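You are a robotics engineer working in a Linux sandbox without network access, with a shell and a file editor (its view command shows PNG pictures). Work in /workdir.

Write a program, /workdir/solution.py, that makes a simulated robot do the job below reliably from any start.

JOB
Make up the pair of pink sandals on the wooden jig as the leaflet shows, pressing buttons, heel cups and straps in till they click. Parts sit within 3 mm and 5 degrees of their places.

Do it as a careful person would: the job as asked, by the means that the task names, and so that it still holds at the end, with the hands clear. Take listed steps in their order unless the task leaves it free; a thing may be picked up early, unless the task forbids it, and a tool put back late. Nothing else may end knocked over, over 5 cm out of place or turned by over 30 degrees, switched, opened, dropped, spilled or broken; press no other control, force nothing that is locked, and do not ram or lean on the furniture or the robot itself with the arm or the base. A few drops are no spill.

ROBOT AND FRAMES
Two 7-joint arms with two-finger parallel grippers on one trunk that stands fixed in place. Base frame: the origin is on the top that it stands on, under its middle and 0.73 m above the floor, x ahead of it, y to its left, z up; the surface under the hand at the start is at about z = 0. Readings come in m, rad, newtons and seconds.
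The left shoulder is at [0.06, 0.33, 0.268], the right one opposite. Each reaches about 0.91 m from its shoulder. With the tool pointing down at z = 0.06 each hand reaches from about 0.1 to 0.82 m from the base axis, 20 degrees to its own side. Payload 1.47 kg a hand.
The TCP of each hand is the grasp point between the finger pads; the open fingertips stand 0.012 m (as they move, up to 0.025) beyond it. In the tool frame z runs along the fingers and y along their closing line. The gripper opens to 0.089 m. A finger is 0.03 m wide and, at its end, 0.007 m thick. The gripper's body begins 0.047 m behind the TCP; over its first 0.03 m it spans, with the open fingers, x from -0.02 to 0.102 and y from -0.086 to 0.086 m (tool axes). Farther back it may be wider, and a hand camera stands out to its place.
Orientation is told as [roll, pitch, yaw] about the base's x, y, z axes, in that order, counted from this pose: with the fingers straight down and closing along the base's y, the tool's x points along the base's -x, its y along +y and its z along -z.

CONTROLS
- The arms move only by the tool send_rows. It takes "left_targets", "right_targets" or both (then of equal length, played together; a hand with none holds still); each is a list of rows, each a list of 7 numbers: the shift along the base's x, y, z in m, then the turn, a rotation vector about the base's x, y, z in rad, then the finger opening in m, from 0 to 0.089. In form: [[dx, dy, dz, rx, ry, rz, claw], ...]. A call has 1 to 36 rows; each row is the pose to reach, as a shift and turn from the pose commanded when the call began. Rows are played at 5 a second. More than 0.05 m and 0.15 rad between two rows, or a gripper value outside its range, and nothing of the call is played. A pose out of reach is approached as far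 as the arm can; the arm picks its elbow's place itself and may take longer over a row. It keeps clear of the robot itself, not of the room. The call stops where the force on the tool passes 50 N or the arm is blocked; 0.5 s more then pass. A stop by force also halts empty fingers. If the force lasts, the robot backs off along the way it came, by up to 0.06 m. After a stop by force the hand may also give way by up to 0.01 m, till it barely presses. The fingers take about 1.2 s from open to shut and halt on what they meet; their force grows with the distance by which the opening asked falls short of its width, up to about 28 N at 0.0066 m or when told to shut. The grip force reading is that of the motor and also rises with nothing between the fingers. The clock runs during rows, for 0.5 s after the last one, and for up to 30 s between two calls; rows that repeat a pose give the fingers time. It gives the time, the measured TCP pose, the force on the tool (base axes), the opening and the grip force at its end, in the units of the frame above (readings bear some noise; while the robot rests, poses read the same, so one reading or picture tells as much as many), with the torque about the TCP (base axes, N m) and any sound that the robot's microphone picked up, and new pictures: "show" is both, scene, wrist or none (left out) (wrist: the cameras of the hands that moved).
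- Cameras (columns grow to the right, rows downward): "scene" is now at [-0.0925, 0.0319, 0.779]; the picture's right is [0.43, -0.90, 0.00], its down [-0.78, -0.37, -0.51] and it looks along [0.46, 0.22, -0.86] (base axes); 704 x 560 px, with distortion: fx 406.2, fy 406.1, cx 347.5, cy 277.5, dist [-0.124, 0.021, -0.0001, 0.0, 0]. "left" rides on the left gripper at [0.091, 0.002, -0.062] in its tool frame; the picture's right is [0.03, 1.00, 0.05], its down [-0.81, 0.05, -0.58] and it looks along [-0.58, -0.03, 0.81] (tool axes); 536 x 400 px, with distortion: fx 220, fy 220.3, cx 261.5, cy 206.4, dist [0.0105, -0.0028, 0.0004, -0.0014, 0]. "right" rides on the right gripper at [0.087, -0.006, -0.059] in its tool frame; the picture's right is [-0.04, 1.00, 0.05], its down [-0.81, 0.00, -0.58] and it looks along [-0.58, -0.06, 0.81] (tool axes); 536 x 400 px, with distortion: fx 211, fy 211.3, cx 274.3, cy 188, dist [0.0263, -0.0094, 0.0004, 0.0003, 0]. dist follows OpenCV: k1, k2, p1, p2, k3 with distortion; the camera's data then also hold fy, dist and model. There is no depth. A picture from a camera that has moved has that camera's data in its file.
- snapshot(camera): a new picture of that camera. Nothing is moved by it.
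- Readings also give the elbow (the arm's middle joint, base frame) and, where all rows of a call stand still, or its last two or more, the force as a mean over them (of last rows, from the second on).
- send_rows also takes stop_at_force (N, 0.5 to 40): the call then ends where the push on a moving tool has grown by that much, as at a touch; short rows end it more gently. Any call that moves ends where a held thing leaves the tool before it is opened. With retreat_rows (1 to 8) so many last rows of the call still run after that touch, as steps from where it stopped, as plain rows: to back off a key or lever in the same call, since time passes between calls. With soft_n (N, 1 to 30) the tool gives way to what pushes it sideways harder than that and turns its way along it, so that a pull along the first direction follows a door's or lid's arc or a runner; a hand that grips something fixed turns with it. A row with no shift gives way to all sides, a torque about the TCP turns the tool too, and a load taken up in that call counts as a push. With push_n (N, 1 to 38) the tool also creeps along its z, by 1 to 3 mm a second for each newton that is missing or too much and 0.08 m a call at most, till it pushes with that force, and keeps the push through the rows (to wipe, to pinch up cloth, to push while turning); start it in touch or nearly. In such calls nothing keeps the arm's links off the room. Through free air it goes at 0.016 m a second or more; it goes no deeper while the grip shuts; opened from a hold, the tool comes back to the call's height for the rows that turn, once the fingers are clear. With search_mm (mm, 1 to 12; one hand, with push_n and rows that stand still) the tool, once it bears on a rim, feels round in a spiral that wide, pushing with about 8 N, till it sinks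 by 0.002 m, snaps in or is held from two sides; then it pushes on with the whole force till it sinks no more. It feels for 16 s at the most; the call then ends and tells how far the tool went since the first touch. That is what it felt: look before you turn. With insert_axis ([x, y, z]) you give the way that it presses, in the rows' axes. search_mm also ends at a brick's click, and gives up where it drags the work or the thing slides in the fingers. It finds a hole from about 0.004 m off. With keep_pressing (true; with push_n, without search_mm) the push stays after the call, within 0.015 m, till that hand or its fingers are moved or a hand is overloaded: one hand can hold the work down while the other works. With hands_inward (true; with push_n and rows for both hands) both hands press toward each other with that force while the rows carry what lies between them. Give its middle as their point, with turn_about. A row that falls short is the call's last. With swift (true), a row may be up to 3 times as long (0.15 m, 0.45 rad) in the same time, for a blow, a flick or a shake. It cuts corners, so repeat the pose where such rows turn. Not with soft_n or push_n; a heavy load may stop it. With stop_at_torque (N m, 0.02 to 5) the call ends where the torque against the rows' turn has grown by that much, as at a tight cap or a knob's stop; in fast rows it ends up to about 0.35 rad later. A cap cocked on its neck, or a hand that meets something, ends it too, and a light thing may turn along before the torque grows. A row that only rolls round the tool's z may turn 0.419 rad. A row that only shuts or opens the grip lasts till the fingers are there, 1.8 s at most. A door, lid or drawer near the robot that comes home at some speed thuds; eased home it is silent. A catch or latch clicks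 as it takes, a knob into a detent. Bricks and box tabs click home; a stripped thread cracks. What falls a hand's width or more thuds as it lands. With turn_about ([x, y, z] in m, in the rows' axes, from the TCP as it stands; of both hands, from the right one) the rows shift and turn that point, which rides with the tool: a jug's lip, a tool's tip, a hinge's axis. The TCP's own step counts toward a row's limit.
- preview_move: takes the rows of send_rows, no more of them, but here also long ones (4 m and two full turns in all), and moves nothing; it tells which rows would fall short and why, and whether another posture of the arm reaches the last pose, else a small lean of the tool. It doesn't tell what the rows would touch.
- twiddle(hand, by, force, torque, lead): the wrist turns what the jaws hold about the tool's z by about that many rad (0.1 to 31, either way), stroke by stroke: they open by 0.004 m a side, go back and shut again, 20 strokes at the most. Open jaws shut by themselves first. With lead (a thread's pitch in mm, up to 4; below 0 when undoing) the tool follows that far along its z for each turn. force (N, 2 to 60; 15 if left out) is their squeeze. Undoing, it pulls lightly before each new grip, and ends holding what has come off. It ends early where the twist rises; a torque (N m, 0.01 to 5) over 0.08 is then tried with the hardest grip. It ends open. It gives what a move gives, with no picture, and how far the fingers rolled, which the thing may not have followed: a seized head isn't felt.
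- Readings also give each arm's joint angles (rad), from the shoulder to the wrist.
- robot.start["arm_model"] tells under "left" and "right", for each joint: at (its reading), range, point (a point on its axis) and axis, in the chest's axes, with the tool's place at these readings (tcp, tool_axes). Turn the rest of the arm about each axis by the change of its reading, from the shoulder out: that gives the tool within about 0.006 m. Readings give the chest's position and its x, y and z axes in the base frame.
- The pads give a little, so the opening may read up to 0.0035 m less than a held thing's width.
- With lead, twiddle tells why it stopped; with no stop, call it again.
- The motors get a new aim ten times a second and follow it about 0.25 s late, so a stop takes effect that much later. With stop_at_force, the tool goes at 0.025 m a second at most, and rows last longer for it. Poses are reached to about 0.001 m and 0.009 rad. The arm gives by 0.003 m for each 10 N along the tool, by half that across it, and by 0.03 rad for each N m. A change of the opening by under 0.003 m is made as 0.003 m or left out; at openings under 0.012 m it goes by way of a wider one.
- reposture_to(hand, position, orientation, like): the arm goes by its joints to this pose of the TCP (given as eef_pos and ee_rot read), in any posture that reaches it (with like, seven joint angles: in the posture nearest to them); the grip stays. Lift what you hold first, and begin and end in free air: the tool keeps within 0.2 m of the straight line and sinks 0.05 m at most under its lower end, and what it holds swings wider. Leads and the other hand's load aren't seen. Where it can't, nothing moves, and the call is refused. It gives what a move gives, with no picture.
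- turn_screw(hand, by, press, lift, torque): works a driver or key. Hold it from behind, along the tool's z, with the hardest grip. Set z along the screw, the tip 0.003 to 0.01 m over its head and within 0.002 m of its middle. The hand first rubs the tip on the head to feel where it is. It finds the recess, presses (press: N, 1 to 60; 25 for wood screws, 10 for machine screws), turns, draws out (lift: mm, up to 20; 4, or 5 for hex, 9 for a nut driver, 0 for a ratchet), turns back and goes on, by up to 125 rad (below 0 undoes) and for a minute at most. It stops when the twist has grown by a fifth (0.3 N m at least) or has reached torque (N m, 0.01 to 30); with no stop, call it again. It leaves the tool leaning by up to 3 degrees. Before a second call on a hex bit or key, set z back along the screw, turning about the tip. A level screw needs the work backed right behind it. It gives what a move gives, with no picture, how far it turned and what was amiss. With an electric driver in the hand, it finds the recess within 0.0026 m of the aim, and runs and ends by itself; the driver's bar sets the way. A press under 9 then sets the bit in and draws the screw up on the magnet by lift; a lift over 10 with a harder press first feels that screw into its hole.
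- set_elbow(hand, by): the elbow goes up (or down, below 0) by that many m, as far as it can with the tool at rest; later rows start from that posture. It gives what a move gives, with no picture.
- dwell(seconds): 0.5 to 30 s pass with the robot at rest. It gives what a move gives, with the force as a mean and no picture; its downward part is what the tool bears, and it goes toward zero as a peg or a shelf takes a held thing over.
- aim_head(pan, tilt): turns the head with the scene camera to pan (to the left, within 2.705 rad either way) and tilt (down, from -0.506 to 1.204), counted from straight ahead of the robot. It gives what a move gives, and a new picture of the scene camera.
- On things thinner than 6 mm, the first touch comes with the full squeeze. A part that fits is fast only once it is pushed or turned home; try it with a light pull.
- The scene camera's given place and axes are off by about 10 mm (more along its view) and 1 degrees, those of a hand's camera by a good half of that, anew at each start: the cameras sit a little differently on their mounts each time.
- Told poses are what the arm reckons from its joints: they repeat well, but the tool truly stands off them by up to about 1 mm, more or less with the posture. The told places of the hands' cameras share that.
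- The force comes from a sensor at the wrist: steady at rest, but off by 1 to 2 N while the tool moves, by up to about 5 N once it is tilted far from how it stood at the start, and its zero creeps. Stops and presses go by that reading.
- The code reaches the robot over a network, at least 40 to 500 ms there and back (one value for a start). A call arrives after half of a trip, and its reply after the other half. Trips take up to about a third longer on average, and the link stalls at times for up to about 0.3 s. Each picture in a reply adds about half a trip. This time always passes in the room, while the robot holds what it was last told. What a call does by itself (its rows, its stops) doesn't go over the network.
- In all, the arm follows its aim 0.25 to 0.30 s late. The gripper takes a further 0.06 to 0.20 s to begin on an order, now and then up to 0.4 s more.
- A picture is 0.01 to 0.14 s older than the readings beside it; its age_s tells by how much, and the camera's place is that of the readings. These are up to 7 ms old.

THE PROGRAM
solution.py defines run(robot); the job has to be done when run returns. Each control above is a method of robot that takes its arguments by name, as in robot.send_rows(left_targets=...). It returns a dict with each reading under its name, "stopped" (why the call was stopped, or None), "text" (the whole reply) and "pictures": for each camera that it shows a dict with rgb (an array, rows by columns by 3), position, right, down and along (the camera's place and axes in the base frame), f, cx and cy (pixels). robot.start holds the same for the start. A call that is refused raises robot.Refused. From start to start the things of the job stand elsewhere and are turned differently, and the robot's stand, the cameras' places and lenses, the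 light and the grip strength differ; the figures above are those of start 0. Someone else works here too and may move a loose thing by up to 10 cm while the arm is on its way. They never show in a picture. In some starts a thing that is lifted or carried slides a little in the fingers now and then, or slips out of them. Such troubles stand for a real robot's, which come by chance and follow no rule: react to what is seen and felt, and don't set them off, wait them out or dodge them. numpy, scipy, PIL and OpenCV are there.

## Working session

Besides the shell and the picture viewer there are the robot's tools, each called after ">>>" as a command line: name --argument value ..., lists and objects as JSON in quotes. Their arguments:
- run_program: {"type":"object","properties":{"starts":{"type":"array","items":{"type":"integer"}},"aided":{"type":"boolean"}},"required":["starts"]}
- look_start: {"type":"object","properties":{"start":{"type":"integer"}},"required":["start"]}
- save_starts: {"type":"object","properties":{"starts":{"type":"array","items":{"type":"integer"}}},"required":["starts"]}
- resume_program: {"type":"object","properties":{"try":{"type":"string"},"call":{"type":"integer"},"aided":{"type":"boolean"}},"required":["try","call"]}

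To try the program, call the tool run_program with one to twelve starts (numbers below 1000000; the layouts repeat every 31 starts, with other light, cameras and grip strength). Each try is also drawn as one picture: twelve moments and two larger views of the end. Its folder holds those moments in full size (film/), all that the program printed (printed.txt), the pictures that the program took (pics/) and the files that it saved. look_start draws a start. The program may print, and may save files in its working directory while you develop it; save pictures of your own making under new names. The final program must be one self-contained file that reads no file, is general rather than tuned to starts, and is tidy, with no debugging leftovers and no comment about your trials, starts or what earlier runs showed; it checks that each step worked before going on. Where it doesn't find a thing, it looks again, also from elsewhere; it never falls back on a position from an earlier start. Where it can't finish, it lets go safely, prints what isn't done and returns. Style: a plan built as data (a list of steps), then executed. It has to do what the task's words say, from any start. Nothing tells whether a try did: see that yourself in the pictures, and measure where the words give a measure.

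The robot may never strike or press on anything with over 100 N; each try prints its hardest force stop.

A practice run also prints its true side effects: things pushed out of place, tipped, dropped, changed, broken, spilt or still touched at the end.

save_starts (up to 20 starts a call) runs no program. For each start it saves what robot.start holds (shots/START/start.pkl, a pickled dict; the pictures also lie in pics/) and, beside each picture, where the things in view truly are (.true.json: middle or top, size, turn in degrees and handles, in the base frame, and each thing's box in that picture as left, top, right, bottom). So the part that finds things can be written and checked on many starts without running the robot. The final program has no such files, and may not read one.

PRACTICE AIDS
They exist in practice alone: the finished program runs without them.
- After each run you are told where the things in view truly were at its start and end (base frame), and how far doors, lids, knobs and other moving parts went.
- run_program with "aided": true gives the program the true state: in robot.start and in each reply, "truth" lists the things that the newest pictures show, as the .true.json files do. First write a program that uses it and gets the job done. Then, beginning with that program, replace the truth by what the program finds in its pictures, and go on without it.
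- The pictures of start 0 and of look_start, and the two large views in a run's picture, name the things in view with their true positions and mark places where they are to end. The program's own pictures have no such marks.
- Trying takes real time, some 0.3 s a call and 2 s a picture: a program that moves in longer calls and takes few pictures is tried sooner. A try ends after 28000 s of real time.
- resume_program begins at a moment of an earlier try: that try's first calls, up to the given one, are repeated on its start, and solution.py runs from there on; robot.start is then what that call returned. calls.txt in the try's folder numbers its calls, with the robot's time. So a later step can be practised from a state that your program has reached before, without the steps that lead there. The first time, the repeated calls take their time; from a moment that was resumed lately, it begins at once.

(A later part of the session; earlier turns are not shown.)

```bash
cd /workdir && wc -l src/*.py && cat src/20_arm.py
```

```text
    88 src/00_head.py
    69 src/10_mesh.py
   136 src/11_shapes.py
   278 src/20_arm.py
   175 src/25_view.py
   131 src/30_fit.py
   285 src/40_find.py
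   143 src/50_bench.py
   248 src/60_plan.py
   483 src/70_work.py
    53 src/90_run.py
  2089 total
# ---------------------------------------------------------------- arms

DOWN = np.diag([-1.0, 1.0, -1.0])
WRIST = 0.247  # from the TCP back to the wrist's knuckle
SAG = 0.05  # how far the elbow may sink on the way
HOUSING = 0.1  # how far the elbow's housing stands out along its axis
GIVE = 0.27 * MM  # how far the wrist yields to each newton along the tool
JOINT_GIVE = np.array([0.75, 0.8, 1.6, 1.6, 1.6, 1, 0]) * 1e-3  # how far the joints yield to each newton metre


class Setback(Exception):
    """An action did not go as it should; the step is begun again from a fresh look."""


def flipped(joints):
    """Whether the wrist is turned over, so that it bulges out beyond the hand."""
    return joints[5] < 0 and abs(joints[4]) > np.pi / 2


def plain(joints):
    """Of the two sets of shoulder angles for one posture, that with the upper arm less rolled."""
    other = np.r_[wrapped(joints[:3] * (1, -1, 1) + (np.pi, 0, np.pi)), joints[3:]]
    return other if abs(joints[2]) > np.pi / 2 else joints


class Arm:
    """One arm with its camera. Poses are true ones: the readings, corrected by the calibration."""

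    def __init__(self, robot, name):
        self.robot, self.name = robot, name
        start = robot.start
        chest = frame(start["chest position"], np.array(start["chest axes"]).T)
        model = start["arm_model"][name]
        self.zero, self.limits = np.array(model["at"]), np.array(model["range"]).T + [[0.07], [-0.07]]
        self.pivots, self.axes = apply(chest, model["point"]), unit(model["axis"] @ chest[:3, :3].T)
        self.home = chest @ frame(model["tcp"], rot(rotvec(np.array(model["tool_axes"]).T)))
        self.shoulder = self.pivots[0]
        self.joint_errors, self.gains = np.zeros(7), np.ones(3, np.float32)
        self.clicks = self.losses = self.free_readings = 0
        self.read(start)
        self.aim, self.claw = self.told, min(self.opening, WIDE_OPEN)
        self.mount = self.told_mount = inv(self.told) @ told_camera(start["pictures"][name])

    def read(self, reply):
        self.joints = np.array(reply[self.name + "_joint angles"])
        turn = Rotation.from_euler("xyz", reply[self.name + "_ee_rot"]).as_matrix()
        self.told = frame(reply[self.name + "_eef_pos"], turn @ DOWN)
        self.opening, self.squeeze = reply[self.name + "_width"], reply[self.name + "_gripper_force"]
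        self.force = np.array(reply[self.name + "_ft_force"])
        self.stopped = reply["stopped"] or ("the arm fell short" if "out of reach" in reply["text"] else None)
        self.clicks += any(sound in str(reply.get("heard")) for sound in ("snap", "click"))
        self.losses += "left the tool" in str(self.stopped)

    @property
    def pose(self):
        return nudged(self.told, self.chain(self.joints)[2] @ self.joint_errors)

    def chain(self, joints):
        """The tool's pose, the joints' places and the Jacobian at these joint angles."""
        turn, shift, pivots, axes = np.eye(3), np.zeros(3), np.zeros((7, 3)), np.zeros((7, 3))
        for k in range(7):
            pivots[k], axes[k] = turn @ self.pivots[k] + shift, turn @ self.axes[k]
            turn = turn @ rot(self.axes[k] * (joints[k] - self.zero[k]))
            shift = pivots[k] - turn @ self.pivots[k]
        tool = frame(shift, turn) @ self.home
        return tool, pivots, np.r_[np.cross(axes, tool[:3, 3] - pivots).T, axes.T]

    def solve(self, goal, joints):
        """Joint angles for the goal, found from the given ones with the elbow kept up; or None."""
        low, high = self.limits
        joints = np.clip(plain(joints), low, high)
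        for count in range(40):
            tool, _, jacobian = self.chain(joints)
            weights = np.array([1, 1, 1, .2, .2, .2])
            error, jacobian = gap(goal, tool) * weights, jacobian * weights[:, None]
            wish = -0.5 * joints[2] * np.eye(7)[2] * (count < 20)
            for _ in range(2):
                step = wish + jacobian.T @ np.linalg.solve(jacobian @ jacobian.T + 1e-4 * np.eye(6),
                                                           error - jacobian @ wish)
                held = ((joints <= low) & (step < 0)) | ((joints >= high) & (step > 0))
                jacobian[:, held] = 0
            if abs(step).max() < 0.002:
                break
            joints = np.clip(joints + step * min(1, 0.5 / abs(step).max()), low, high)
        return joints if norm(error) < 0.001 else None

    def strain(self, tools):
        """A rough cost of each tool pose: the arm stretched or folded, or the wrist near the end of its roll."""
        axis = tools[..., :3, 2]
        knuckle = tools[..., :3, 3] - WRIST * axis - self.shoulder
        outward = unit(knuckle * (1, 1, 0))
        outward = unit(outward - axis * (outward * axis).sum(-1, keepdims=True))
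        span, roll = norm(knuckle - 0.076 * outward, axis=-1), (tools[..., :3, 0] * outward).sum(-1)
        return (np.interp(span, (0.155, 0.182, 0.26, 0.56, 0.655), (3, 0.6, 0, 0, 0.6), np.inf, np.inf)
                + np.interp(roll, (-0.98, -0.85), (0.6, 0)))

    def intrusion(self, points):
        """For each set of points on this hand, how deep the deepest lies in the head's post or an arm's stand."""
        other_arm = self.shoulder[:2] * (1, -1), np.interp(points[..., 2], (0.1, 0.18), (0.065, 0.125))
        posts = (self.shoulder[:2], 0.065), ((0, 0), 0.06), other_arm
        return np.max([(radius - norm(points[..., :2] - place, axis=-1)).max(-1) for place, radius in posts], 0)

    def posture(self, goal):
        """Comfortable joint angles for the goal, or None."""
        if np.isinf(self.strain(goal)):
            return None
        heading = bearing(apply(goal, -Z * WRIST) - self.shoulder)
        seed = np.array([heading * self.axes[0, 2], 0.2, 0, 2, 0, 1.2, 0])
        roll = wrapped(bearing(goal[:3, 0]) - bearing(self.chain(seed)[0][:3, 0]))
        roll *= np.sign(self.chain(seed)[2][5, 6])
        rolls = [roll] if abs(roll) < 2.2 else [roll, roll - np.sign(roll) * 2 * np.pi]
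        found = [self.solve(goal, np.r_[seed[:6], roll]) for roll in rolls]
        found = [q for q in found if q is not None and q[3] > 0.62 and abs(q[4]) < 2.2 and not flipped(q)]
        return min(found, key=lambda q: abs(q[2]) + 0.06 * abs(q[6] - self.joints[6]), default=None)

    def curves(self, goal, joints):
        """Two ways to the goal: level, with the tool turning about the vertical, and the way of the joints."""
        if (start := self.solve(self.pose, self.joints)) is None:
            start = plain(self.joints)
        count = int(max(abs(joints - start).max() / 0.08, norm(gap(goal, self.pose)[:3]) / 0.016)) + 3
        jointed = np.array([self.pose] + [self.chain(q)[0] for q in np.linspace(start, joints, count)[1:-1]] + [goal])
        yaw = sum(gap(b, a)[5] for a, b in itertools.pairwise(jointed))
        *_, sine, cosine = Rotation.from_rotvec(gap(goal, self.pose)[3:]).as_quat()
        yaw += wrapped(2 * np.arctan2(sine, cosine) - yaw)
        tilt, level = rotvec(rot(-Z * yaw) @ goal[:3, :3] @ self.pose[:3, :3].T), jointed.copy()
        level[:, :3, :3] = [rot(Z * yaw * share) @ rot(tilt * share) for share in np.linspace(0, 1, count)]
        level[:, :3, :3] @= self.pose[:3, :3]
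        level[:, :3, 3] += WRIST * (level - jointed)[:, :3, 2]
        level[:, 2, 3] = np.linspace(self.pose[2, 3], goal[2, 3], count)
        return level, jointed

    def aims(self, legs, pace):
        """Aims at even steps along each leg, which is a pose to go straight to or a curve of poses."""
        error = self.chain(self.joints)[2] @ self.joint_errors
        aims = [self.aim]
        for leg in legs:
            knots = [aims[-1]] + [nudged(pose, -error) for pose in np.reshape(leg, (-1, 4, 4))]
            steps = np.array([gap(b, a) for a, b in itertools.pairwise(knots)])
            lengths = np.maximum(norm(steps[:, :3], axis=1) / pace, norm(steps[:, 3:], axis=1) / 0.145) + 1e-6
            ends = np.r_[0, np.cumsum(lengths)]
            for station in np.linspace(0, ends[-1], int(ends[-1]) + 2)[1:]:
                k = np.searchsorted(ends, station) - 1
                aims.append(nudged(knots[k], steps[k] * (station - ends[k]) / lengths[k]))
        return aims[1:] or aims

    def rows(self, aims):
        """The aims as the robot takes them; turns count on beyond a half turn."""
        rows, last = [], np.zeros(3)
        for aim in aims:
            shift, turn = np.split(gap(aim, self.aim), 2)
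            last = turn - 2 * np.pi * unit(turn) * (norm(turn - last) > np.pi)
            rows.append([*shift.tolist(), *last.tolist(), self.claw])
        return {self.name + "_targets": rows}

    def move(self, *legs, claw=None, pace=0.048, rest=0, **options):
        """Moves along the legs, then stands for rest rows; tells whether it got through without a stop."""
        if claw is not None:
            self.claw = float(np.clip(claw, 0, WIDE_OPEN))
        aims = self.aims(legs, pace)
        return self.play(aims + aims[-1:] * rest, **options)

    def play(self, aims, **options):
        for first in range(0, len(aims), 36):
            batch = aims[first:first + 36]
            self.read(self.robot.send_rows(**self.rows(batch), **options))
            self.track(batch[-1])
            if self.stopped:
                return False
        return True

    def track(self, aim):
        """Keeps up with the commanded pose, which the robot doesn't tell: a mean of where the free tool stands."""
        lag = gap(self.told, aim)
        if self.stopped or norm((lag - self.yielding(self.force))[:3]) > 0.006:
            self.aim, self.free_readings = nudged(self.told, -self.yielding(self.force)), 0
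        elif norm(self.force) < 3:
            self.free_readings += 1
            self.aim = nudged(aim, lag / min(self.free_readings, 5))
        else:
            self.aim = aim

    def yielding(self, force):
        """The step by which the tool gives way to a force."""
        jacobian, axis = self.chain(self.joints)[2], self.told[:3, 2]
        return jacobian @ (JOINT_GIVE * (force @ jacobian[:3])) + np.r_[GIVE * (force @ axis) * axis, 0, 0, 0]

    def shifted(self, by, push=0):
        """A leg that moves the commanded pose by a vector, and then on so as to push down so many newtons harder."""
        goal = nudged(self.aim, gap(self.pose, self.told) + np.r_[by, 0, 0, 0])
        return [goal, nudged(goal, self.yielding(-Z * push))]

    def dab(self, leg):
        """Goes along the leg and, after a moment, straight back."""
        aims = self.aims([leg], 0.012)
        self.play([*aims, aims[-1], self.aim])

    def settle(self, goal):
        """Goes to a goal close by, and makes up for what the joints fall short of it sideways."""
        through = self.move(goal, pace=0.01)
        for _ in range(3):
            miss = gap(goal, self.pose)[:3] * (1, 1, 0)
            through = through and (norm(miss) < 0.4 * MM or self.move(self.shifted(0.8 * miss)))
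        if not through:
            raise Setback(self.stopped)

    def sag(self, joints):
        """How far the elbow is below the highest place that it could swing to."""
        pivots = self.chain(joints)[1] - self.shoulder
        line = unit(pivots[5])
        spoke = pivots[3] - line * (pivots[3] @ line)
        return norm(spoke) * norm(line[:2]) - spoke[2]

    def raise_elbow(self):
        if (sag := self.sag(self.joints)) > SAG / 2:
            self.read(self.robot.set_elbow(hand=self.name, by=float(sag)))
            self.track(self.aim)

    def course(self, aims):
        """The postures in which the arm will come to the aims, one after the other."""
        joints, postures = self.joints, []
        for aim in aims:
            for _ in range(2):
                tool, _, jacobian = self.chain(joints)
                joints = joints + np.linalg.pinv(jacobian, 1e-3) @ gap(aim, tool)
            postures.append(joints)
        return postures

    def stretch(self, postures):
        """The postures up to that in which the elbow, which drifts on the way, needs raising."""
        limit = self.sag(self.joints) + SAG
        return postures[:next((k for k, joints in enumerate(postures, 1) if self.sag(joints) > limit), None)]

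    def cruise(self, legs, pace):
        """Goes along the legs for one stretch; tells whether it arrived."""
        aims = self.aims(legs, pace)
        count = len(self.stretch(self.course(aims)))
        if not self.play(aims[:count]):
            raise Setback(self.stopped)
        return count == len(aims)

    def can_follow(self, *legs):
        aims = self.aims(legs, 0.048)
        return "fall short" not in self.robot.preview_move(**self.rows(aims[::-(len(aims) // 36 + 1)][::-1]))["text"]

    def keeps_posture(self, legs, joints):
        """Whether the legs neither let the elbow droop onto the bench nor turn the wrist over, unless that is meant."""
        postures = self.course(self.aims(legs, 0.048))
        tool, pivots, jacobian = self.chain(last := self.stretch(postures)[-1])
        droops = self.sag(last) > 1.5 * SAG and tool[2, 3] < 0.2 and pivots[3, 2] - HOUSING * jacobian[5, 3] < 0.29
        return not droops and (flipped(joints) or not flipped(postures[-1]))

    def swing(self, goal, joints):
        """Goes to the goal by the joints, into the posture nearest to the given one."""
        angles = Rotation.from_matrix(goal[:3, :3] @ DOWN).as_euler("xyz")
        self.read(self.robot.reposture_to(hand=self.name, position=goal[:3, 3].tolist(),
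                                          orientation=angles.tolist(), like=joints.tolist()))
        self.aim, self.free_readings = goal, 2

    def lookout(self, heading, distance, turn, lean, height):
        """A tool pose by its place about the arm's stand; angles are in degrees."""
        place = self.shoulder * (1, 1, 0) + rot(Z * heading * DEG) @ (distance, 0, height)
        return frame(place, rot(Z * (heading + turn) * DEG) @ rot(Y * lean * DEG) @ DOWN)

    def aloft(self, pose, height):
        """The pose lifted to a height, upright, and at an easy distance from the arm's stand."""
        place = self.shoulder + 0.36 * unit((apply(pose, -0.2 * Z) - self.shoulder) * (1, 1, 0))
        return at_height(frame(place, levelling(-pose[:3, 2]) @ pose[:3, :3]), height)

    def facing(self, target, distance, yaw, lean):
        """The tool pose in which the camera looks at the target, leaning from straight down toward yaw."""
        axis = self.mount[:3, 2]
        turn = rot(Z * yaw) @ rot(Y * (np.arctan2(-axis[0], axis[2]) - lean)) @ DOWN
        return frame(target - turn @ apply(self.mount, Z * distance), turn)

    def look(self):
        return View(self, self.robot.snapshot(camera=self.name)["pictures"][self.name])
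```

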